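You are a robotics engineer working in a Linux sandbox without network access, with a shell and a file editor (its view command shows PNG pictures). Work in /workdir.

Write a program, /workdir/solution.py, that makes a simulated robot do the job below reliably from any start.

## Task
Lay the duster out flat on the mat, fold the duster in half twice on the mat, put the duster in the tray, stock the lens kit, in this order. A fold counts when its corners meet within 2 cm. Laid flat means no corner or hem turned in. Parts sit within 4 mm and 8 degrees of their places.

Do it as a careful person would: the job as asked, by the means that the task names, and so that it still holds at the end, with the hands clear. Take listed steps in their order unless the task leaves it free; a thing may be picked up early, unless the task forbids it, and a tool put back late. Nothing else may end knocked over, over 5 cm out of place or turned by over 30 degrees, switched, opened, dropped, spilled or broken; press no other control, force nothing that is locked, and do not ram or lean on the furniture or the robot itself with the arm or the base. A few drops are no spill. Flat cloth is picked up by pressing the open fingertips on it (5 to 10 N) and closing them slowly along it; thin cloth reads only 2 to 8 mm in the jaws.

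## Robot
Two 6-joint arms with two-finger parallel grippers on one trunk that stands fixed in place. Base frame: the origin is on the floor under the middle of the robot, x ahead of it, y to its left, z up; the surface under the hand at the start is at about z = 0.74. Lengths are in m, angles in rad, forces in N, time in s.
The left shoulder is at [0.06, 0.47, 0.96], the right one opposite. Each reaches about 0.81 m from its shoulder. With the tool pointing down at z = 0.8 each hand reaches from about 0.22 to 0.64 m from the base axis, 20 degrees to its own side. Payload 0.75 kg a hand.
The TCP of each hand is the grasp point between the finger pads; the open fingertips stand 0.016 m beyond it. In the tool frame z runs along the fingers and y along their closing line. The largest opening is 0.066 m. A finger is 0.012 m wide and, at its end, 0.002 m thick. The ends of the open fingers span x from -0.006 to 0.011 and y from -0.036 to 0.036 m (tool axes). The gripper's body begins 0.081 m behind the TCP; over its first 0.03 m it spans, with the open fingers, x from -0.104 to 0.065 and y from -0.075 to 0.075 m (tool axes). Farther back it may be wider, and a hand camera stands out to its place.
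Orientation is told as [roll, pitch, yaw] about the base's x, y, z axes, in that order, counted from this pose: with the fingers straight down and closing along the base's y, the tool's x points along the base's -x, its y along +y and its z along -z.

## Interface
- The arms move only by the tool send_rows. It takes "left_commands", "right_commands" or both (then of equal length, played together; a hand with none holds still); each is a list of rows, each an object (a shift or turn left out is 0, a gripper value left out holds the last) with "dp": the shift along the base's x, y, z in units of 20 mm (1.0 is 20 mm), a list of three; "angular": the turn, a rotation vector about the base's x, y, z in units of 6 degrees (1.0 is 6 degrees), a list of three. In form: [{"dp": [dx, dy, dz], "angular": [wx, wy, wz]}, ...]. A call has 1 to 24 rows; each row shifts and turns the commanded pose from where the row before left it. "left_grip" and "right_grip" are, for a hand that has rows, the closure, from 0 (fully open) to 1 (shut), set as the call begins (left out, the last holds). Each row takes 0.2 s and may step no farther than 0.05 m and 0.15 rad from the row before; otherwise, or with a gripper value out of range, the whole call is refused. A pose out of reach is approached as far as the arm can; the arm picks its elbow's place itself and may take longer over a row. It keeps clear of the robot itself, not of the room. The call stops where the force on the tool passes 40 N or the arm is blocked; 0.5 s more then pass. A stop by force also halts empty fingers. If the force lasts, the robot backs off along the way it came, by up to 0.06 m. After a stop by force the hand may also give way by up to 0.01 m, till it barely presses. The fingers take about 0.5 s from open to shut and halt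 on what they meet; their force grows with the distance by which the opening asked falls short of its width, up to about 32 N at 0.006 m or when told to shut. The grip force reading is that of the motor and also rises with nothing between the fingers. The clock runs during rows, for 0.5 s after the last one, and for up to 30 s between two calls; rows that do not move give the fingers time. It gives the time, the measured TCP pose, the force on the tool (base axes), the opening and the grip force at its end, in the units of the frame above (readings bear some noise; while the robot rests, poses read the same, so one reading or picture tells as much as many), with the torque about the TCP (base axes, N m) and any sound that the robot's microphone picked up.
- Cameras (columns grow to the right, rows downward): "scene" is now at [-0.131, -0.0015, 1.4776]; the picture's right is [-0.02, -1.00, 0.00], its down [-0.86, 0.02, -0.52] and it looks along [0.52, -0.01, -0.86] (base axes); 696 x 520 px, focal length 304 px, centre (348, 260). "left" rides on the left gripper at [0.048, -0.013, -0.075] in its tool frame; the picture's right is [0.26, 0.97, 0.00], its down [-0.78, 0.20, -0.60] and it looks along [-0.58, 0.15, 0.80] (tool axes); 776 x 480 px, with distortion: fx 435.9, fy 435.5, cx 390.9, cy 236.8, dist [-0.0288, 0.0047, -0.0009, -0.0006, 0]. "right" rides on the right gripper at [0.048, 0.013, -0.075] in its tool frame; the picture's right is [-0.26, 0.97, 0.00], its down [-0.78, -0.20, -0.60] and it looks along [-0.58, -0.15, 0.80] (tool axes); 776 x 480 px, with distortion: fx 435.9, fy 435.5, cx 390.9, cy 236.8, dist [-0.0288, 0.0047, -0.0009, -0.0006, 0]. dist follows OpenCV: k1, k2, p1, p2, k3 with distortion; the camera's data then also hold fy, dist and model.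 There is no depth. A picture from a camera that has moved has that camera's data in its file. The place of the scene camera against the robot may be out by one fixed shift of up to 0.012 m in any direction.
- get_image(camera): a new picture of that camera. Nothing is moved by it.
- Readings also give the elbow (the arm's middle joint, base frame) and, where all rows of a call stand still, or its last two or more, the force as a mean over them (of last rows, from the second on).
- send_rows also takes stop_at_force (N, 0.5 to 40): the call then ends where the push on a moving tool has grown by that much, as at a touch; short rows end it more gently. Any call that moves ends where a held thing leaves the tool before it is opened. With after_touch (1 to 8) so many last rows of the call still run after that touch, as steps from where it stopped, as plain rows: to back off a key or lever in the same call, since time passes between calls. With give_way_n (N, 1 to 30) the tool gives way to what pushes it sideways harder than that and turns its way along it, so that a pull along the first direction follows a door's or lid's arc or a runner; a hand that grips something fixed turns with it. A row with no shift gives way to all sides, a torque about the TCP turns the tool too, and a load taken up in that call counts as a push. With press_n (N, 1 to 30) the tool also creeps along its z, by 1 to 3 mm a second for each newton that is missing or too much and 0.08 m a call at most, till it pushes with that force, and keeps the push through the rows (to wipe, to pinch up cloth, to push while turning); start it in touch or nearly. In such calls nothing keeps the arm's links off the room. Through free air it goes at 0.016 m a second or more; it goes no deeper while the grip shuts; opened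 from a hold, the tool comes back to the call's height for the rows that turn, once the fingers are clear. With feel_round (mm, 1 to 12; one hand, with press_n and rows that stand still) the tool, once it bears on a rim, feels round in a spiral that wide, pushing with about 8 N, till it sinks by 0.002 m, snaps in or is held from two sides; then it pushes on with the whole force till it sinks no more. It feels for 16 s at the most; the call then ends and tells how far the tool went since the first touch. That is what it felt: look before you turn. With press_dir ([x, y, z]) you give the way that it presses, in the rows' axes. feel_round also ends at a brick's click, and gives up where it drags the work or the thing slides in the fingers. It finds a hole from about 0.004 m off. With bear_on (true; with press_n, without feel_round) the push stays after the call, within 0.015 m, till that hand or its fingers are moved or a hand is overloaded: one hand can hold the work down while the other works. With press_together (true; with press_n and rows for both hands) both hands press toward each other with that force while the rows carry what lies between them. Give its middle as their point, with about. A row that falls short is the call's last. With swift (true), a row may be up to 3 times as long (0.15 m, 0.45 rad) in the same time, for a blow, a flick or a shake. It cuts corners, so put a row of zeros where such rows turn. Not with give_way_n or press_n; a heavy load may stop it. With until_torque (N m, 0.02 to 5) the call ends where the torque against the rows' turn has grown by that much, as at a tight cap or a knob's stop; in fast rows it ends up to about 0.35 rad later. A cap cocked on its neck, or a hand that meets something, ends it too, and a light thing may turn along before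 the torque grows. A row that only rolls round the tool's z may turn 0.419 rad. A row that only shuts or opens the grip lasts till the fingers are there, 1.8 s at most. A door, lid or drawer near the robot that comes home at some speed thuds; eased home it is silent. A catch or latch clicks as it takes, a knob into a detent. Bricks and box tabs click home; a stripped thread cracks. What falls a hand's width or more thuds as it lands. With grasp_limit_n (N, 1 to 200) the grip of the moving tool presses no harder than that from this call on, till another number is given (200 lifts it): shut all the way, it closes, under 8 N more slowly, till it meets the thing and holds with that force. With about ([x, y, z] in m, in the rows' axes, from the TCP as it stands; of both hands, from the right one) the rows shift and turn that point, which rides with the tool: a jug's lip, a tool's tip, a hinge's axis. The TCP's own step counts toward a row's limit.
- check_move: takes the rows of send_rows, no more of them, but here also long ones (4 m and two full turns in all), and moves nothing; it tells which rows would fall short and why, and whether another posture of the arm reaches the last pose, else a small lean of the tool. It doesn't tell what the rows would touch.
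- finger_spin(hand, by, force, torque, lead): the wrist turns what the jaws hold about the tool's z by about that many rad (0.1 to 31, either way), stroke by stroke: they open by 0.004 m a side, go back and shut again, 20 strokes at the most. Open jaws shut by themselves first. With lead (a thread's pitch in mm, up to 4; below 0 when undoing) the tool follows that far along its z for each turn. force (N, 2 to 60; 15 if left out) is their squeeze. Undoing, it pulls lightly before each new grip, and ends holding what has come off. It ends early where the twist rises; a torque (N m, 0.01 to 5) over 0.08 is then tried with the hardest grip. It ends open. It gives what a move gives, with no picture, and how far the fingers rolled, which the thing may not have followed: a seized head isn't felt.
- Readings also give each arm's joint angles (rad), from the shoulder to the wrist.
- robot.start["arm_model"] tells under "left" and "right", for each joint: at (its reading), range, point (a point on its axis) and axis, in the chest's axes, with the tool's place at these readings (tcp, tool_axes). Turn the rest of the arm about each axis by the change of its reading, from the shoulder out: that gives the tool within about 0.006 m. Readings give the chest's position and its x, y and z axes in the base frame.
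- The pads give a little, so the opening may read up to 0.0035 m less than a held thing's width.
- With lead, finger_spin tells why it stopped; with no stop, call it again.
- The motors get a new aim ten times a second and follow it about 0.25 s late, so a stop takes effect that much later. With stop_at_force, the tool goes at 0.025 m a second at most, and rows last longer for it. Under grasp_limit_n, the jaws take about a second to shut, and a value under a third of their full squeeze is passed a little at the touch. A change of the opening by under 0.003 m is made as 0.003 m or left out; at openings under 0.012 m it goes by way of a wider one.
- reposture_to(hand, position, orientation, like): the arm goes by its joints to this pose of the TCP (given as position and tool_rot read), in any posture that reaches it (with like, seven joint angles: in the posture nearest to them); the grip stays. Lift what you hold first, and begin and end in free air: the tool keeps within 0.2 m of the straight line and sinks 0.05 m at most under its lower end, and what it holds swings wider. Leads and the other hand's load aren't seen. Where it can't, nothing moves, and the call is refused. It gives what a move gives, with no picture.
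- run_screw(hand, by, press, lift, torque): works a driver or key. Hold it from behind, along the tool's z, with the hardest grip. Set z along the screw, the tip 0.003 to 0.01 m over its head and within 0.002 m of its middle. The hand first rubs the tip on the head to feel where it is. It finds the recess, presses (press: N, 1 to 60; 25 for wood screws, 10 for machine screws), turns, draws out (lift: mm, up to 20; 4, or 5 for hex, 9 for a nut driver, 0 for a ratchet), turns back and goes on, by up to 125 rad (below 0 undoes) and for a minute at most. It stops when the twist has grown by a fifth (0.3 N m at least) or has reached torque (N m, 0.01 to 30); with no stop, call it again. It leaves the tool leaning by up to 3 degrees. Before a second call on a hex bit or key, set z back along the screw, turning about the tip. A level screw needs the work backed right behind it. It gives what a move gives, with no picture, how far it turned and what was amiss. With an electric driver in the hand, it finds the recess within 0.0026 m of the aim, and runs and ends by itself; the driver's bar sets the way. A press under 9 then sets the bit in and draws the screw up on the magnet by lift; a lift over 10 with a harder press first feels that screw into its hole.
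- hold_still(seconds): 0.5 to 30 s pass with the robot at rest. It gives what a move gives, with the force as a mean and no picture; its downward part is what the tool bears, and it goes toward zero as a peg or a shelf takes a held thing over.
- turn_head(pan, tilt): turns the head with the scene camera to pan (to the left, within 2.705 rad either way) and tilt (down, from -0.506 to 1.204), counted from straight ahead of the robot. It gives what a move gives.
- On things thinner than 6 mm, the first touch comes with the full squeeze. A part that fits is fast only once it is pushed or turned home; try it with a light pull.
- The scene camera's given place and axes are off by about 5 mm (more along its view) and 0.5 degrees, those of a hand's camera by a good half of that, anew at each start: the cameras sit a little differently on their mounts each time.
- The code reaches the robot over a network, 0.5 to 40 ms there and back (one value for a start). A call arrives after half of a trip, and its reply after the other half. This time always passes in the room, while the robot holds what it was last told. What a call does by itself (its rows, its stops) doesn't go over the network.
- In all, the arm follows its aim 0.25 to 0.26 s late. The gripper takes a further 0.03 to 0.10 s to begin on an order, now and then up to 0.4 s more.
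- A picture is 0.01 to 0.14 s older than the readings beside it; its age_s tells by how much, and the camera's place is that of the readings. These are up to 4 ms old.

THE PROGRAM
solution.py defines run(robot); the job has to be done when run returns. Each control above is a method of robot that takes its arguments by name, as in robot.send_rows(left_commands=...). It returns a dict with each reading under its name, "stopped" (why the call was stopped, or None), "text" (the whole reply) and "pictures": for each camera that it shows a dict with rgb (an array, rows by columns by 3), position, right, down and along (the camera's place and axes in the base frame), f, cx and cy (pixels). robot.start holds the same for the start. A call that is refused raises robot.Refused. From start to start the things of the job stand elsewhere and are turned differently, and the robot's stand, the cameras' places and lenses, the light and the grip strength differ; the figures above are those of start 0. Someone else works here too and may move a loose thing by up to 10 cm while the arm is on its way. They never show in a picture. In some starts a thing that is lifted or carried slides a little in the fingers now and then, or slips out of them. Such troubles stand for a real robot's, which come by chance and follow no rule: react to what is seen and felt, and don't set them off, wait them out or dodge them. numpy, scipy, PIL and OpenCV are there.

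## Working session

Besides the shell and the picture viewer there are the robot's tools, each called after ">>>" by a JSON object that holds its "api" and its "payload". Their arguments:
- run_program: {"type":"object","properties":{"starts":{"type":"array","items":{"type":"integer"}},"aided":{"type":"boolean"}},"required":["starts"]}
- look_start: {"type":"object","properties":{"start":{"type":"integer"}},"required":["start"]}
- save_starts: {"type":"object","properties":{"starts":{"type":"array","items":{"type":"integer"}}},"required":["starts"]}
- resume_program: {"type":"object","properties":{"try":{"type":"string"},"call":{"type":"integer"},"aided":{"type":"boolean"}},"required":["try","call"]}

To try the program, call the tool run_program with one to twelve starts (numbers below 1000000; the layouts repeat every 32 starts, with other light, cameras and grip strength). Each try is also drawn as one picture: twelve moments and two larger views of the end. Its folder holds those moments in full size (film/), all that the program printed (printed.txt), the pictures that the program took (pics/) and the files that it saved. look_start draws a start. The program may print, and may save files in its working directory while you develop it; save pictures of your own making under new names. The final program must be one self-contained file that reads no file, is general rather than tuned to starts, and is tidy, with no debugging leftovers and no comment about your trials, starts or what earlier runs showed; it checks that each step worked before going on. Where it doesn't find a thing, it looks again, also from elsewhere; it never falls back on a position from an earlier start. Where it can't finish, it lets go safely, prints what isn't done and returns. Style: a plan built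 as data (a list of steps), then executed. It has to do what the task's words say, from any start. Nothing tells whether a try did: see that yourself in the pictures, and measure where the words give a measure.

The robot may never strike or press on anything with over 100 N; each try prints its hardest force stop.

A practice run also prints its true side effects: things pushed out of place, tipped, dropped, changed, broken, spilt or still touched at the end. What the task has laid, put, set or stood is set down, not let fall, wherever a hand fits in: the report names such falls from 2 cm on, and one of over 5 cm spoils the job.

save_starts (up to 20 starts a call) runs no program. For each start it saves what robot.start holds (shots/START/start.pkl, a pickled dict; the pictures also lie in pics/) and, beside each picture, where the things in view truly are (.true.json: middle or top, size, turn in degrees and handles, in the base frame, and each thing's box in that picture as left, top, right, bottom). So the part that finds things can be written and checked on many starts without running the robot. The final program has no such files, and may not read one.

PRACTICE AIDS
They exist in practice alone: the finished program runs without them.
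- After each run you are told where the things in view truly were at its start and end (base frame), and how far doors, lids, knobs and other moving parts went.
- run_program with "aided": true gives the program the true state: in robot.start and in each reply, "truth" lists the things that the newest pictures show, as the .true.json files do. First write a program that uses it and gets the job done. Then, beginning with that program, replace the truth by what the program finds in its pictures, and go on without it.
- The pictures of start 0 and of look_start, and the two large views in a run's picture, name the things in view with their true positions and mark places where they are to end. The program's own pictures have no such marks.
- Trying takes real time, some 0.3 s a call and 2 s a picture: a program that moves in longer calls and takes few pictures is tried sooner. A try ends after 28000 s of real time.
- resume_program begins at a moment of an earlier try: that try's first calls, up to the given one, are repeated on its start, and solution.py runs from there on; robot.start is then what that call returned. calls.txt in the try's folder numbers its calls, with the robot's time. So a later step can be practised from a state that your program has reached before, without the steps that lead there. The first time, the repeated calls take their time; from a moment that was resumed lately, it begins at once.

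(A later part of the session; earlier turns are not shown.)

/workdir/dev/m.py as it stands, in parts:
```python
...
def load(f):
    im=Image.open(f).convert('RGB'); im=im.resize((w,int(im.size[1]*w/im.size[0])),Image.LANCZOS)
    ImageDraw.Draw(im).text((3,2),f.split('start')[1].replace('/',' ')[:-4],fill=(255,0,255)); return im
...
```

```bash
cd /workdir && cat src/30_arms.py src/40_pinch.py
```

```text
# ---------------------------------------------------------------- the robot

class Rig:
    """Moves the arms and takes pictures, correcting both by what calibrate found."""

    def __init__(self, robot):
        self.robot, self.state = robot, robot.start
        self.errors = {camera: np.zeros(9) for camera in ("scene", *HANDS)}

    def reading(self, hand):
        axes = Rotation.from_euler("xyz", self.state[hand + "_tool_rot"]).as_matrix() @ FINGERS_DOWN
        return np.array(self.state[hand + "_position"]), axes

    def corrected(self, hand, p, axes, sign=1):
        twist = sign * posture(hand, p, axes)[1] @ self.errors[hand][:6]
        return p + twist[3:], turn(twist[:3]) @ axes

    def tool(self, hand):
        return self.corrected(hand, *self.reading(hand))

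    def tips(self, hand):
        p, axes = self.tool(hand)
        return p + FINGERTIP * axes[:, 2]

    def pose(self, hand):
        p, axes = self.tool(hand)
        lean = np.degrees(np.arccos(np.clip(-axes[2, 2], -1, 1))) * towards(heading(axes[:, 2]))
        yaw, ahead = heading((leaning(*lean).T @ axes)[:, 1]) - 90, bearing(hand, p)
        return np.r_[p, ahead + wrap(yaw - ahead), lean]

    def width(self, hand):
        return self.state[hand + "_width"]

    def force(self, hand):
        return np.array(self.state[hand + "_contact_force"])

    def shot(self, camera):
        """An uncorrected view, and a function that corrects it for given errors."""
        view = View.of(self.robot.get_image(camera=camera)["pictures"][camera])
        if camera == "scene":
            return view, lambda errors: view.moved(errors[:6], view.position)
        p, axes = self.reading(camera)
        twists = posture(camera, p, axes)[1]
        return view, lambda errors: view.moved(
            twists @ errors[:6] + np.r_[0, 0, 0, axes @ errors[6:]], p)

    def look(self, camera):
        return self.shot(camera)[1](self.errors[camera])

    def send(self, rows, grip=None, **options):
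        """Play rows of (shift, turn) for each hand; grip gives openings. True if all were played."""
        for hand, opening in (grip or {}).items():
            options[hand + "_grip"] = 1 - opening / FULL_OPENING
        for first in range(0, max(map(len, rows.values())), 24):
            commands = {hand + "_commands": [{"dp": list(shift / 0.02), "angular": list(np.degrees(spin) / 6)}
                                             for shift, spin in steps[first:first + 24]]
                        for hand, steps in rows.items()}
            self.state = self.robot.send_rows(**commands, **options)
            show(self, rows)  #D
            if self.state["stopped"] or "short by" in self.state["text"]:
                return False
        return True

    def shift(self, shifts, step=0.02, rows=1, **options):
        rows = max(rows, *(int(np.ceil(norm(shift) / step)) for shift in shifts.values()))
        return self.send({hand: [(np.asarray(shift, float) / rows, np.zeros(3))] * rows
                          for hand, shift in shifts.items()}, **options)

    def stay(self, hands, rows=1, **options):
        return self.shift({hand: np.zeros(3) for hand in hands}, rows=rows, **options)

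    def rows_through(self, paths):
        rows = {}
        for hand, poses in paths.items():
            stations = [self.reading(hand)] + [self.corrected(hand, pose[:3], tool_axes(*pose[3:]), -1) for pose in poses]
            rows[hand] = [(b[0] - a[0], turn_between(a[1], b[1])) for a, b in zip(stations, stations[1:])]
        split = {hand: [] for hand in rows}
        for together in zip(*rows.values()):
            parts = 1 + int(max(max(norm(shift) / 0.049, norm(spin) / 0.145) for shift, spin in together))
            for hand, (shift, spin) in zip(rows, together):
                split[hand] += [(shift / parts, spin / parts)] * parts
        return split

    def move(self, paths, step=0.04, **options):
        """Take each hand through its poses (one, or as many as the other's), leaning it where reach needs that."""
        paths = {hand: np.vstack([self.pose(hand), path]) for hand, path in paths.items()}
        dense = {hand: [] for hand in paths}
        for leg in range(1, max(map(len, paths.values()))):
            count = 1 + int(max(max(norm(change[:3]) / step, norm(change[3:]) / 6)
                                for change in (path[leg] - path[leg - 1] for path in paths.values())))
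            for hand, path in paths.items():
                dense[hand] += [within_reach(hand, pose) for pose in np.linspace(*path[leg - 1:leg + 1], count + 1)[1:]]
        while not self.send(self.rows_through(dense), **options):
            done = np.argmin(sum(norm((np.array(poses) - self.pose(hand)) * POSE_SCALE, axis=1)
                                 for hand, poses in dense.items()))
            dense = {hand: poses[done + 2:] for hand, poses in dense.items()}
            if self.state["stopped"] or not any(dense.values()):
                return False
        return True

    def settle(self, poses, within=0.0015, **options):
        """Repeat a short move till the soft joints have really got there."""
        for _ in range(4):
            misses = [self.pose(hand) - pose for hand, pose in poses.items()]
            if all(norm(miss[:3]) < within and norm(miss[3:]) < 500 * within for miss in misses):
                break
            self.move(poses, step=0.02, **options)

    def rise(self, hands, z):
        self.shift({hand: UP * max(0.0, z - self.pose(hand)[2]) for hand in hands}, step=0.03)

    def park(self, hands=HANDS):
        self.move({hand: [np.r_[self.pose(hand)[:2], max(self.pose(hand)[2], 0.93), self.pose(hand)[3:]],
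                          PARKED[hand]] for hand in hands})

    def calibrate(self, shots, mat):
        """Fit the errors of joints and cameras, and the mat's place, to views of the mat's border."""
        joints = np.r_[np.radians([0.5, 0.5, 0.5, 2, 2, 3]), [0.002] * 3]
        spread = np.r_[np.radians([0.5] * 3), [0.01] * 6, joints, joints]
        cameras = ("scene", *HANDS)
        seen = [(cameras.index(camera), correct, mat_border(view.rgb)) for camera, view, correct in shots]

        def misfit(x):
            errors = (x[2:] * spread).reshape(3, 9)
            return np.concatenate([off_border(correct(errors[i]), pixels, mat + x[:2] / 100) * 0.2
                                   for i, correct, pixels in seen if len(pixels) > 20] + [x[2:] * 0.5])

        x = least_squares(misfit, np.zeros(29), loss="soft_l1", f_scale=0.5).x
        self.errors = dict(zip(cameras, (x[2:] * spread).reshape(3, 9)))
        log("calibrated", mat + x[:2] / 100, [(c, np.degrees(e[:6]).round(2).tolist(), (e[6:] * 1000).round(1).tolist()) if c != "scene" else (np.degrees(e[:3]).round(2).tolist(), (e[3:6] * 1000).round(1).tolist()) for c, e in self.errors.items()], "rms px", np.sqrt(np.mean(misfit(x)[:-27] ** 2)) * 5, [len(s[2]) for s in seen])  #D
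        return mat + x[:2] / 100


SURVEY = [
    {"left": (-0.08, 0.17, 0.97, -55, 0, 0), "right": (-0.17, -0.24, 0.97, 50, 6, 8)},
    {"left": (0.02, 0.20, 0.88, -115, 0, 0), "right": (-0.13, -0.20, 0.88, 5, 20, 2)},
    {"left": (0.0, 0.07, 0.88, 15, 10, 3), "right": (-0.15, -0.22, 0.88, 95, 0, 15)},
]


def survey(rig):
    """Find the mat, and calibrate the arms and cameras on it. Returns its centre."""
    rig.move({hand: PARKED[hand] for hand in HANDS}, grip=dict.fromkeys(HANDS, FULL_OPENING))
    for pan, tilt in [(0.22, 0.9), (0.0, 1.0), (0.45, 0.9)]:
        rig.state = rig.robot.turn_head(pan=pan, tilt=tilt)
        shots = [("scene", *rig.shot("scene"))]
        table = shots[0][1].from_above([0.5, 0.2], 0.45, 0.002)
        places = table.places(pixels_of(mat_mask(table.rgb)))
        if len(places) and np.all(np.abs(np.ptp(places, axis=0) - 2 * MAT_HALF) < 0.06):
            break
    else:
        raise Failed("the mat was not found")
    mat = (places.min(0) + places.max(0)) / 2
    for poses in SURVEY:
        rig.move({hand: np.add(pose, [*mat, 0, 0, 0, 0]) for hand, pose in poses.items()})
        rig.stay(HANDS)
        shots += [(hand, *rig.shot(hand)) for hand in HANDS]
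    return rig.calibrate(shots, mat)


# ---------------------------------------------------------------- taking hold of cloth

PRESS = {"press_n": 7, "press_dir": [0, 0, -1]}


def wrist_for(hand, point, pleat, leeway):
    """(cost, yaw, tilt) of the best way to pinch up a pleat of that heading at a point, or None."""
    ahead = bearing(hand, point)
    margin = 0.015 * towards(ahead)
    options = []
    for off in range(-leeway, leeway + 1, 10):
        for yaw in (ahead + wrap(pleat + off - ahead), ahead + wrap(pleat + off + 180 - ahead)):
            if abs(yaw - ahead) > 115:
                continue
            for tilt in range(0, 43, 3):
                if all(reachable(hand, tips_at(point + margin * side, z, yaw, tilt))
                       for side, z in [(1, TABLE), (-1, TABLE), (0, TABLE + 0.06)]):
                    options.append((abs(off) + 0.3 * tilt + 0.1 * abs(yaw - ahead), yaw, tilt))
                    break
    return min(options, default=None)


def roll_of(rig, hand):
    return np.degrees(np.arcsin(rig.tool(hand)[1][2, 1]))


def rock(rig, rolls, rows):
    """Press the fingertips down while rolling them. Returns each hand's roll and height."""
    still = np.zeros(3)
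    rig.send({hand: [(still, at(towards(rig.pose(hand)[3]), 0) * np.radians(roll - roll_of(rig, hand)) / 2)] * 2
              + [(still, still)] * rows for hand, roll in rolls.items()}, **PRESS)
    return {hand: (roll_of(rig, hand), rig.tips(hand)[2]) for hand in rolls}


def press_level(rig, hands):
    """Press both fingertips of each hand on the table: it sits lowest where they are level."""
    one = rock(rig, dict.fromkeys(hands, -4), 7)
    other = rock(rig, dict.fromkeys(hands, 4), 2)
    level = {hand: np.clip((one[hand][0] + other[hand][0]) / 2 + np.degrees(
        (one[hand][1] - other[hand][1]) / (rig.width(hand) + 0.002)), -3, 3) for hand in hands}
    got = rock(rig, level, 1)
    if any(abs(got[hand][0] - level[hand]) > 0.5 for hand in hands):
        got = rock(rig, level, 1)
    log("level", level, got)  #D


@dataclass
class Hold:
    """Where to pinch: at a tip of the cloth, in a pleat of that heading.

    With an offset the jaws close that far from the tip; without, across the tip itself.
    """
    tip: Tip
    pleat: float
    offset: np.ndarray = None

    @classmethod
    def across(cls, tip):
        return cls(tip, heading(tip.outward))

    def wrist(self, hand):
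        if self.offset is None:
            return wrist_for(hand, self.tip.point - 0.02 * self.tip.outward, self.pleat, 50)
        return wrist_for(hand, self.tip.point + self.offset, self.pleat, 20)


def viewpoint(point, z, yaw, tilt, aside=0.0):
    """A pose from which the hand's camera sees a point between the open fingers."""
    pose = tips_at(point, z, yaw, tilt)
    pose[:3] = at(point, z) - tool_axes(*pose[3:]) @ [-0.028, aside, 0.095]
    return pose


def height_of(views, point):
    """The height of the cloth's border, which the first view shows over a point of the table."""
    masks = [duster_mask(view.rgb) for view in views]
    pixel = views[0].project(at(point, TABLE))
    steps = np.linspace(-0.012, 0.012, 25)
    square = np.array([(x, y, 0) for x in steps for y in steps])

    def mismatch(z):
        points = views[0].on_plane(pixel, z) + square
        one, other = (sample(mask, view.project(points)) for mask, view in zip(masks, views))
        return np.mean(one != other) + 0.3 * (z - TABLE)

    return min(TABLE + np.arange(0, 0.05, 0.002), key=mismatch)


def pinch_spot(views, hold, yaw, opening):
    """Where to close the jaws, from two close views of the tip; None if it is not there."""
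    def cloth_at(z, around, radius):
        chart = views[0].from_above(around, 0.08, 0.0005, z)
        mask = opened(duster_mask(chart.rgb), 5)
        places = chart.places(pixels_of(mask))
        return chart, mask, places[norm(places - around, axis=1) < radius]

    _, _, cloth = cloth_at(TABLE, hold.tip.point, 0.035)
    if len(cloth) < 50:
        save("p", views[0].rgb, text="none")  #D
        return None
    seen = cloth[np.argmax(cloth @ hold.tip.outward)]
    z = height_of(views, seen)
    end = views[0].on_plane(views[0].project(at(seen, TABLE)), z)[:2]
    chart, mask, cloth = cloth_at(z, end, 0.025)
    across, steps = towards(yaw + 90), np.arange(-0.05, 0.0501, 0.001)
    if hold.offset is not None:
        spot = end + hold.offset
    else:
        inward = unit(cloth.mean(0) - end)
        for depth in np.arange(0.012, 0.027, 0.002):
            covered = steps[sample(mask, chart.pixels(end + depth * inward + steps[:, None] * across))]
            if len(covered) > 1000 * opening + 3:
                break
        if len(covered) == 0:
            return None
        slack = max(0, (np.ptp(covered) - opening) / 2 - 0.003)
        middle = (covered[0] + covered[-1]) / 2
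        spot = end + depth * inward + across * (middle - np.clip(middle, -slack, slack))
    save("p", chart.rgb, chart.pixels(np.array([hold.tip.point, end, spot + across * opening / 2, spot - across * opening / 2])), f"z{(z - TABLE) * 1000:.0f} {off_corner(at(end, z))}")  #D
    return spot


def holding(rig, hand):
    return 0.0005 < rig.width(hand) < 0.025


def close_on(rig, spots, wrists, opening):
    """Press the fingertips on the spots, close them along the cloth and lift. Returns the hands that missed."""
    poses = {hand: tips_at(spot, TABLE + 0.009, *wrists[hand]) for hand, spot in spots.items()}
    rig.move({hand: [pose + np.r_[height * UP, 0, 0, 0] for height in (0.04, 0.012)] for hand, pose in poses.items()},
             step=0.02, grip=dict.fromkeys(spots, opening))
    rig.settle(poses, 0.002)
    press_level(rig, spots)
    for hand in spots: hp(rig, hand)  #D
    if not rig.stay(spots, grip=dict.fromkeys(spots, 0), **PRESS):
        rig.stay(spots, grip=dict.fromkeys(spots, 0), **PRESS)
    rig.shift({hand: 0.055 * UP for hand in spots})
    for hand in spots: hp(rig, hand); log("PINCH", hand, opening, wrists[hand], rig.width(hand), off_corner(rig.tips(hand)))  #D
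    return [hand for hand in spots if not holding(rig, hand)]


def pinch(rig, holds, opening=0.04):
    """Pinch up the cloth at each given hand's hold. True if every hand has it."""
    wrists = {hand: hold.wrist(hand)[1:] for hand, hold in holds.items()}
    waiting = list(holds)
    rig.rise(waiting, 0.86)
    for attempt in range(3):
        views = {hand: [] for hand in waiting}
        for aside in (0.03, 0.0):
            poses = {hand: viewpoint(holds[hand].tip.point, TABLE, *wrists[hand], aside * SIDE_OF[hand])
                     for hand in waiting}
            if aside and not attempt:
                poses = {hand: [np.r_[pose[:2], 0.88, pose[3:]], pose] for hand, pose in poses.items()}
            rig.move(poses, grip=dict.fromkeys(waiting, FULL_OPENING))
            for hand in waiting:
                views[hand].insert(0, rig.look(hand))
        spots = {hand: pinch_spot(views[hand], holds[hand], wrists[hand][0], opening) for hand in waiting}
        if any(spot is None for spot in spots.values()):
            return False
        waiting = close_on(rig, spots, wrists, opening)
        if not waiting:
            return True
        opening = min(FULL_OPENING, opening + 0.008)
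    return False


def let_go(rig, hands, opening=0.03):
    rig.stay(hands, grip=dict.fromkeys(hands, opening))
    rig.rise(hands, 0.86)


def span(rig):
    return norm(rig.tips("left") - rig.tips("right"))


def stretch(rig, most):
    """Part the hands till the cloth is taut. Returns the width between them."""
    apart = unit(rig.tips("left") - rig.tips("right"))
    for _ in range(10):
        before = span(rig)
        way = apart * min(0.06, (most + 0.02 - before) / 2)
        rig.shift({"left": way, "right": -way}, step=0.004, stop_at_force=6)
        log("stretch", before, span(rig))  #D
        if span(rig) < before + 0.004 or span(rig) > most or not all(holding(rig, hand) for hand in HANDS):
            break
    return span(rig)


def stroke_wrist(hand, start, shift):
    farthest = max(start, start + shift, key=lambda p: norm(p - SHOULDER[hand][:2]))
    return wrist_for(hand, farthest, bearing(hand, farthest), 0)


def drag(rig, strokes):
    """Press the fingertips of each hand on the cloth at a start and pull it along the table by a shift."""
    wrists = {hand: stroke_wrist(hand, *stroke)[1:] for hand, stroke in strokes.items()}
    rig.rise(strokes, 0.82)
    rig.move({hand: [tips_at(start, z, *wrists[hand]) for z in (0.82, TABLE + 0.025)]
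              for hand, (start, _) in strokes.items()}, grip=dict.fromkeys(strokes, 0))
    rig.settle({hand: tips_at(start, TABLE + 0.008, *wrists[hand]) for hand, (start, _) in strokes.items()}, 0.004)
    rig.stay(strokes, rows=7, **PRESS)
    rig.shift({hand: at(shift, 0) for hand, (_, shift) in strokes.items()}, step=0.006, **PRESS)
    rig.rise(strokes, 0.82)
```

```bash
cd /workdir && cat src/50_spread.py dev/x4.py dev/m.py dev/cal.py; ls src/00* && cat src/00*
```

```text
# ---------------------------------------------------------------- spreading the duster

def duster_outline(rig, mat, note=""):
    """The duster's outline on the table, as the scene camera sees it."""
    view = rig.look("scene")
    chart = view.from_above(mat, 0.33, 0.0015, TABLE + 0.002)
    mask = largest(opened(duster_mask(chart.rgb), 3))
    if mask.sum() < 500:
        raise Failed("the duster is not in sight")
    outline = outline_of(chart, mask)
    vp(view, chart, f"{note} A={area_of(outline):.4f}", [tip.point for tip in tips_of(outline)])  #D
    return outline


def area_of(outline):
    return cv2.contourArea(outline.astype(np.float32))


def hanging_shape(rig, hands):
    """How far the duster hangs below the fingertips, and the area that it spans."""
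    top = np.mean([rig.tips(hand) for hand in hands], axis=0)
    view = rig.look("scene")
    frame = [top + [0, y, z] for y, z in [(-0.25, 0.02), (0.25, 0.02), (0.25, -0.55), (-0.25, -0.55)]]
    below = cv2.fillConvexPoly(np.zeros(view.rgb.shape[:2]), view.project(frame).round().astype(np.int32), 1) > 0
    pixels = pixels_of(largest(opened(duster_mask(view.rgb), 2) & below))
    if len(pixels) < 50:
        return SIDE, 0.0
    rays = view.rays(pixels)
    points = view.position + rays * (top[0] - view.position[0]) / rays[:, :1]
    area = area_of(cv2.convexHull(points[:, 1:].astype(np.float32)))
    save("s", view.rgb[0:360, 170:530], [view.project(c) - [170, 0] for c in own()], f"D={top[2] - points[:, 2].min():.3f} A={area:.3f} {[off_corner(rig.tips(h)) for h in hands]}")  #D
    return np.clip(top[2] - points[:, 2].min(), 0.15, 0.43), area


def hands_holding(rig):
    return [hand for hand in HANDS if holding(rig, hand)]


def take_an_end(rig, mat):
    """Pinch any end of the duster with the left hand."""
    rig.park()
    options = []
    for tip in tips_of(duster_outline(rig, mat, "start"), bluntest=160):
        wrist = Hold.across(tip).wrist("left")
        if wrist is not None and tip.point[1] > mat[1] - MAT_HALF[1] + 0.02:
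            options.append((tip.angle + wrist[0], tip))
    if options:
        pinch(rig, {"left": Hold.across(min(options, key=lambda option: option[0])[1])})


def hand_over(rig, mat):
    """Trail the duster out with the left hand and take its trailing tip with the right.

    Returns the length of cloth between the hands.
    """
    landing = np.array([mat[0] - 0.13, min(mat[1] - 0.11, 0.12)])
    way = towards(45)
    rig.park(["right"])
    rig.move({"left": [tips_at(rig.tips("left"), max(0.95, rig.tips("left")[2]), rig.pose("left")[3]),
                       tips_at(landing + [0, 0.03], 1.23, -45, 50)]})
    rig.stay(["left"], rows=4)
    length, _ = hanging_shape(rig, ["left"])
    rig.move({"left": [tips_at(landing - 0.05 * way, TABLE + length + 0.03, -45, 40),
                       tips_at(landing + 0.06 * way, TABLE + length - 0.05, -45, 30),
                       tips_at(landing + (length - 0.03) * way, TABLE + 0.06, -30, 10)]}, step=0.03)
    if not holding(rig, "left"):
        return 0.0
    tips = [tip for tip in tips_of(duster_outline(rig, mat, "trailed")) if Hold.across(tip).wrist("right")]
    if tips:
        pinch(rig, {"right": Hold.across(min(tips, key=lambda tip: tip.point @ way))})
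    return span(rig)


def abreast(rig, hands, y, width, x, z, tilt, lean=None):
    """Poses for the hands on a line across the table, the right one at y."""
    poses = {}
    for hand in hands:
        pose = rig.pose(hand)
        p = (x, y + width if hand == "left" else y)
        yaw = 85 if hand == "right" or pose[3] > bearing(hand, pose) + 20 else -90
        poses[hand] = tips_at(p, z, yaw, tilt, bearing(hand, p) if lean is None else lean)
    return poses


def carry(rig, hands, y, width, stations, **options):
    poses = [abreast(rig, hands, y, width, *station) for station in stations]
    rig.move({hand: [pose[hand] for pose in poses] for hand in hands}, **options)


def hang(rig, mat, hands):
    """Hang the duster taut from the hands. Returns its width, depth and area."""
    width = min(span(rig), 0.40) - 0.01 if len(hands) == 2 else 0.0
    hung = abreast(rig, hands, min(mat[1] - 0.14, 0.06), width, mat[0] - 0.04, 1.15 if width else 1.2, 35)
    rig.move({hand: [rig.pose(hand) + np.r_[0.10 * UP, 0, 0, 0], hung[hand]] for hand in hands})
    if width:
        width = stretch(rig, 0.43) - 0.006
    else:
        rig.stay(hands, rows=4)
    return (width, *hanging_shape(rig, hands))


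def farthest_x(y):
    """How far ahead the right hand gets at y when it is raised."""
    return SHOULDER["right"][0] + np.sqrt(0.755 ** 2 - (y - SHOULDER["right"][1]) ** 2)


def lay(rig, hands, y, width, depth, touch, ending):
    """Let the hanging cloth touch down at x = touch and trail it towards the robot through the last stations."""
    touch = min(touch, farthest_x(y))
    log("LAY", width, depth, y, touch)  #D
    carry(rig, hands, y, width, [(touch, TABLE + depth + 0.04, 35), (touch - 0.06, TABLE + depth - 0.03, 35), *ending],
          step=0.025)


def next_corner(rig, outline):
    """The trailing tip that most likely ends the hem that starts in the right hand."""
    held = rig.tips("right")[:2]
    options = []
    for tip in tips_of(outline):
        hem = tip.point - held
        if hem[0] > 0.1 and norm(hem) > 0.2 and Hold.across(tip).wrist("left"):
            options.append((max(0, abs(norm(hem) - SIDE + 0.015) - 0.015) * 1000
                            + 0.5 * abs(tip.angle - 90) + 0.5 * heading(hem), tip))
    log("NEXT", [(cost, tip.point, norm(tip.point - held), tip.angle, off_corner(tip.point)) for cost, tip in options])  #D
    return min(options, key=lambda option: option[0])[1] if options else None


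def take_next_corner(rig, mat, hands, width, depth):
    """Lay the hanging cloth down, and take its trailing corner with the left hand."""
    y = np.clip(max(mat[1] - 0.15, 0.03), mat[1] - 0.18, mat[1] + 0.25 - width)
    near = mat[0] - MAT_HALF[0]
    rest = max(0.02, depth - 0.24)
    lay(rig, hands, y, width, depth, near + depth + 0.07, [(near + 0.03, TABLE + rest + 0.03, 25), (near, TABLE + rest, 25)])
    if "left" in hands:
        let_go(rig, ["left"])
    rig.park(["left"])
    if holding(rig, "right"):
        corner = next_corner(rig, duster_outline(rig, mat, "laid"))
        if corner is None:
            let_go(rig, ["right"])
        else:
            pinch(rig, {"left": Hold.across(corner)})


def open_out(rig, mat):
    """Pass the duster from corner to corner till it hangs open, and lay it with two free corners within reach."""
    rounds = 0
    for _ in range(14):
        hands = hands_holding(rig)
        log("ROUND", rig.state["time"], hands, rounds)  #D
        if not hands:
            take_an_end(rig, mat)
        elif hands == ["left"]:
            rounds = 0
            if hand_over(rig, mat) < 0.27 and holding(rig, "right"):
                let_go(rig, ["left"])
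                rig.park(["left"])
        else:
            width, depth, area = hang(rig, mat, hands)
            if hands_holding(rig) != hands:
                continue
            if area > 0.068 and len(hands) == 2:
                near = mat[0] - MAT_HALF[0]
                lay(rig, hands, min(mat[1] - 0.14, max(0.03, mat[1] - 0.18)), width, depth, near + 0.28,
                    [(near - 0.05, TABLE + 0.15, 10), (near + 0.03, TABLE + 0.11, 15), (near + 0.03, TABLE + 0.025, 15)])
                let_go(rig, hands)
                return
            if len(hands) == 2 and (rounds >= 1 or width < 0.2):
                let_go(rig, ["right"])
                continue
            rounds += len(hands) == 2
            take_next_corner(rig, mat, hands, width, depth)
    raise Failed("the duster would not open")


def far_corners(outline):
    """The left and right end of the far hem, or None."""
    middle = outline.mean(0)
    options = []
    for left, right in permutations(tips_of(outline, bluntest=145), 2):
        hem = left.point - right.point
        ahead = towards(heading(hem) - 90)
        if 0.22 < norm(hem) < 0.34 and ahead[0] > 0.75 and (left.point - middle) @ ahead > 0.03:
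            options.append((abs(norm(hem) - SIDE) * 1000 + 0.5 * (abs(left.angle - 90) + abs(right.angle - 90))
                            + 500 * np.max((outline - left.point) @ ahead), left, right))
    return min(options, key=lambda option: option[0])[1:] if options else None


def turn_over(rig, mat):
    """Hang the duster by its far hem and trail it out till that hem drops over the table's edge."""
    rig.park()
    corners = far_corners(duster_outline(rig, mat, "open"))
    if corners is None:
        return False
    along = unit(corners[0].point - corners[1].point)
    ahead = towards(heading(along) - 90)
    holds = {hand: Hold(Tip(tip.point, unit(ahead + SIDE_OF[hand] * along), 90), heading(along),
                        -0.025 * ahead - 0.012 * SIDE_OF[hand] * along) for hand, tip in zip(HANDS, corners)}
    if not all(hold.wrist(hand) for hand, hold in holds.items()) or not pinch(rig, holds):
        return False
    width, depth, area = hang(rig, mat, HANDS)
    if area < 0.068 or len(hands_holding(rig)) < 2:
        return False
    edge = mat[0] - MAT_HALF[0] - 0.025
    lay(rig, HANDS, mat[1] - 0.03 - width / 2, width, depth, edge + 0.40,
        [(edge + 0.03, TABLE + 0.05, 10), (edge - 0.04, TABLE + 0.016, 30, 180)])
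    rig.stay(HANDS, grip=dict.fromkeys(HANDS, 0.03))
    rig.shift({hand: np.array([0.04, 0, 0.08]) for hand in HANDS})
    return True


def draw_onto_mat(rig, mat):
    """Pull the duster onto the mat by its far corners."""
    for _ in range(4):
        rig.park()
        corners = far_corners(duster_outline(rig, mat, "draw"))
        if corners is None:
            return
        strokes = {}
        for hand, tip in zip(HANDS, corners):
            goal = mat + [0.145, -0.03 + SIDE_OF[hand] * (SIDE / 2 + 0.003)]
            starts = [tip.point - [back, 0.03 * SIDE_OF[hand]] for back in np.arange(0.03, 0.1, 0.01)]
            strokes[hand] = next(((start, goal - tip.point) for start in starts
                                  if stroke_wrist(hand, start, goal - tip.point)), (starts[0], goal - tip.point))
        if max(norm(shift) for _, shift in strokes.values()) < 0.015:
            return
        if stroke_wrist("right", *strokes["right"]):
            drag(rig, strokes)
        else:
            for start, shift in strokes.values():
                drag(rig, {"left": (start, shift * min(1, 0.055 / norm(shift)))})


def spread(rig, mat):
    open_out(rig, mat)
    if turn_over(rig, mat):
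        draw_onto_mat(rig, mat)
def run(robot):
    rig=Rig(robot); mat=survey(rig); spread(rig,mat)
import sys,glob,os,re
from PIL import Image, ImageDraw
# m.py run cols width prefixes [first last] : montage in shooting order; cols=0 gives one row per start
run,cols,w,pre=sys.argv[1],int(sys.argv[2]),int(sys.argv[3]),sys.argv[4].split(',')
lo,hi=(int(sys.argv[5]),int(sys.argv[6])) if len(sys.argv)>5 else (0,999)
ds=[d for r in run.split(',') for d in sorted(glob.glob('/workdir/runs/'+(r+'_*' if '_' not in r else r.replace('_','_start'))),key=lambda d:int(d.split('start')[1]))]
num=lambda f:int(f[-7:-4])
rows=[sorted([f for p in pre for f in glob.glob(f'{d}/{p}_[0-9][0-9][0-9].png') if lo<=num(f)<=hi],key=num) for d in ds]
if cols: rows=[r[i:i+cols] for r in rows for i in range(0,len(r),cols)]
rows=[r for r in rows if r]
def load(f):
    im=Image.open(f).convert('RGB'); im=im.resize((w,int(im.size[1]*w/im.size[0])),Image.LANCZOS)
    ImageDraw.Draw(im).text((3,2),f.split('start')[1].replace('/',' ')[:-4],fill=(255,0,255)); return im
ims=[[load(f) for f in r] for r in rows]; hs=[max(i.size[1] for i in r) for r in ims]
W=Image.new('RGB',(w*max(map(len,rows)),sum(hs)))
for y,r in enumerate(ims):
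    for x,im in enumerate(r): W.paste(im,(x*w,sum(hs[:y])))
W.save('/workdir/pics/a.png'); print(W.size)
# cal.py RUN:CALL ... : prints a snippet with each try's calibration, keyed by the time at that call
import sys,re,ast,numpy as np
out={}
for a in sys.argv[1:]:
    r,c=a.split(':'); d='/workdir/runs/'+r.replace('_','_start')
    t=[float(l.split()[1]) for l in open(d+'/calls.txt') if l.split()[0]==c][0]
    l=[l for l in open(d+'/log.txt') if l.startswith('calibrated')][0]
    mat,e=ast.literal_eval('('+l[len('calibrated'):l.index('rms')].strip().replace('] [[','], [[',1)+')')
    E={'scene':np.r_[np.radians(e[0][0]),np.array(e[0][1])/1000,0,0,0].round(5).tolist()}
    for h,j,p in e[1:]: E[h]=np.r_[np.radians(j),np.array(p)/1000].round(5).tolist()
    out[t]=(mat,E)
print('CAL=',out)
print('''def resumed(robot):
    rig=Rig(robot); mat,E=CAL[min(CAL,key=lambda t:abs(t-robot.start['time']))]; rig.errors={k:np.array(v) for k,v in E.items()}
    log('calibrated',np.array(mat),[(c, np.degrees(e[:6]).round(2).tolist(), (e[6:] * 1000).round(1).tolist()) if c != "scene" else (np.degrees(e[:3]).round(2).tolist(), (e[3:6] * 1000).round(1).tolist()) for c, e in rig.errors.items()],'rms')
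    return rig,np.array(mat)''')ls: cannot access 'src/00*': No such file or directory
```

```bash
cd /workdir && cat shots/0/pics/000_scene.true.json | python3 -c "
import json,sys
d=json.load(sys.stdin)
for t in (d if isinstance(d,list) else d.get('things',d)): print(json.dumps(t)[:900])
"; ls runs | tail -30; cat dev/x5.py
```

```text
{"name": "duster", "centre": [0.465, 0.035, 0.756], "corners": [[0.449, -0.105, 0.743], [0.477, -0.115, 0.741], [0.514, 0.131, 0.749], [0.442, 0.126, 0.747]], "top_z": 0.803, "own_corners": [[0.46, 0.122, 0.741], [0.512, 0.048, 0.754], [0.449, -0.105, 0.743], [0.418, 0.025, 0.745]], "lies_open": 0.19, "box": [300, 202, 380, 232]}
{"name": "mat", "top": [0.463, 0.089, 0.741], "size": [0.4, 0.38], "yaw": -90.0}
{"name": "tray", "top": [0.403, -0.236, 0.744], "size": [0.206, 0.206], "yaw": -90.0}
{"name": "lens spray bottle", "centre": [0.498, -0.416, 0.788], "size": [0.032, 0.032, 0.096], "yaw": -163.0, "tilt": 0, "foot_top_z": [0.74, 0.836], "box": [469, 186, 489, 213]}
{"name": "lens brush", "centre": [0.546, -0.381, 0.79], "size": [0.016, 0.016, 0.101], "yaw": -57.0, "tilt": 0, "foot_top_z": [0.74, 0.841], "box": [457, 174, 472, 200]}
{"name": "air blower", "centre": [0.737, -0.421, 0.79], "size": [0.042, 0.042, 0.1], "yaw": 53.0, "tilt": 0, "foot_top_z": [0.74, 0.84], "box": [454, 145, 470, 162]}
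{"name": "swab tube", "centre": [0.309, -0.417, 0.78], "size": [0.024, 0.024, 0.081], "yaw": 154.0, "tilt": 0, "foot_top_z": [0.74, 0.821], "box": [486, 240, 507, 263]}
{"name": "tray", "centre": [0.435, -0.236, 0.752], "size": [0.216, 0.28, 0.024], "yaw": -90.0, "tilt": 0, "foot_top_z": [0.74, 0.764], "box": [382, 187, 468, 266]}
010_start0
010_start1
010_start12
010_start14
010_start2
010_start4
011_start0
012_start0
012_start1
012_start12
012_start2
013_start0
014_start0
015_start0
016_start0
017_start0
018_start0
018_start1
018_start12
018_start2
018_start30
018_start4
019_start12
020_start4
021_start1
021_start12
021_start2
021_start30
021_start5
021_start8
def run(robot):
    rig,mat=resumed(robot)
    P={h:rig.pose(h) for h in HANDS}
    rig.move({h:tips_at((0.205,rig.tips(h)[1]),0.757,80,32,180 if h=='left' else 155) for h in HANDS},step=0.012)
    duster_outline(rig,mat,'dragged')
    rig.stay(HANDS,grip=dict.fromkeys(HANDS,0.03)); rig.shift({h:np.array([0.04,0,0.08]) for h in HANDS}); rig.park()
    o=duster_outline(rig,mat,'released'); save('s',rig.look('scene').rgb[130:380,230:480],scale=2)
    x=o[:,0].max(); y=(o[:,1].max()+o[:,1].min())/2
    drag(rig,{'left':(np.array([x-0.05,y]),np.array([0.12,0]))}); rig.park()
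    o=duster_outline(rig,mat,'back'); save('s',rig.look('scene').rgb[130:380,230:480],scale=2)
```

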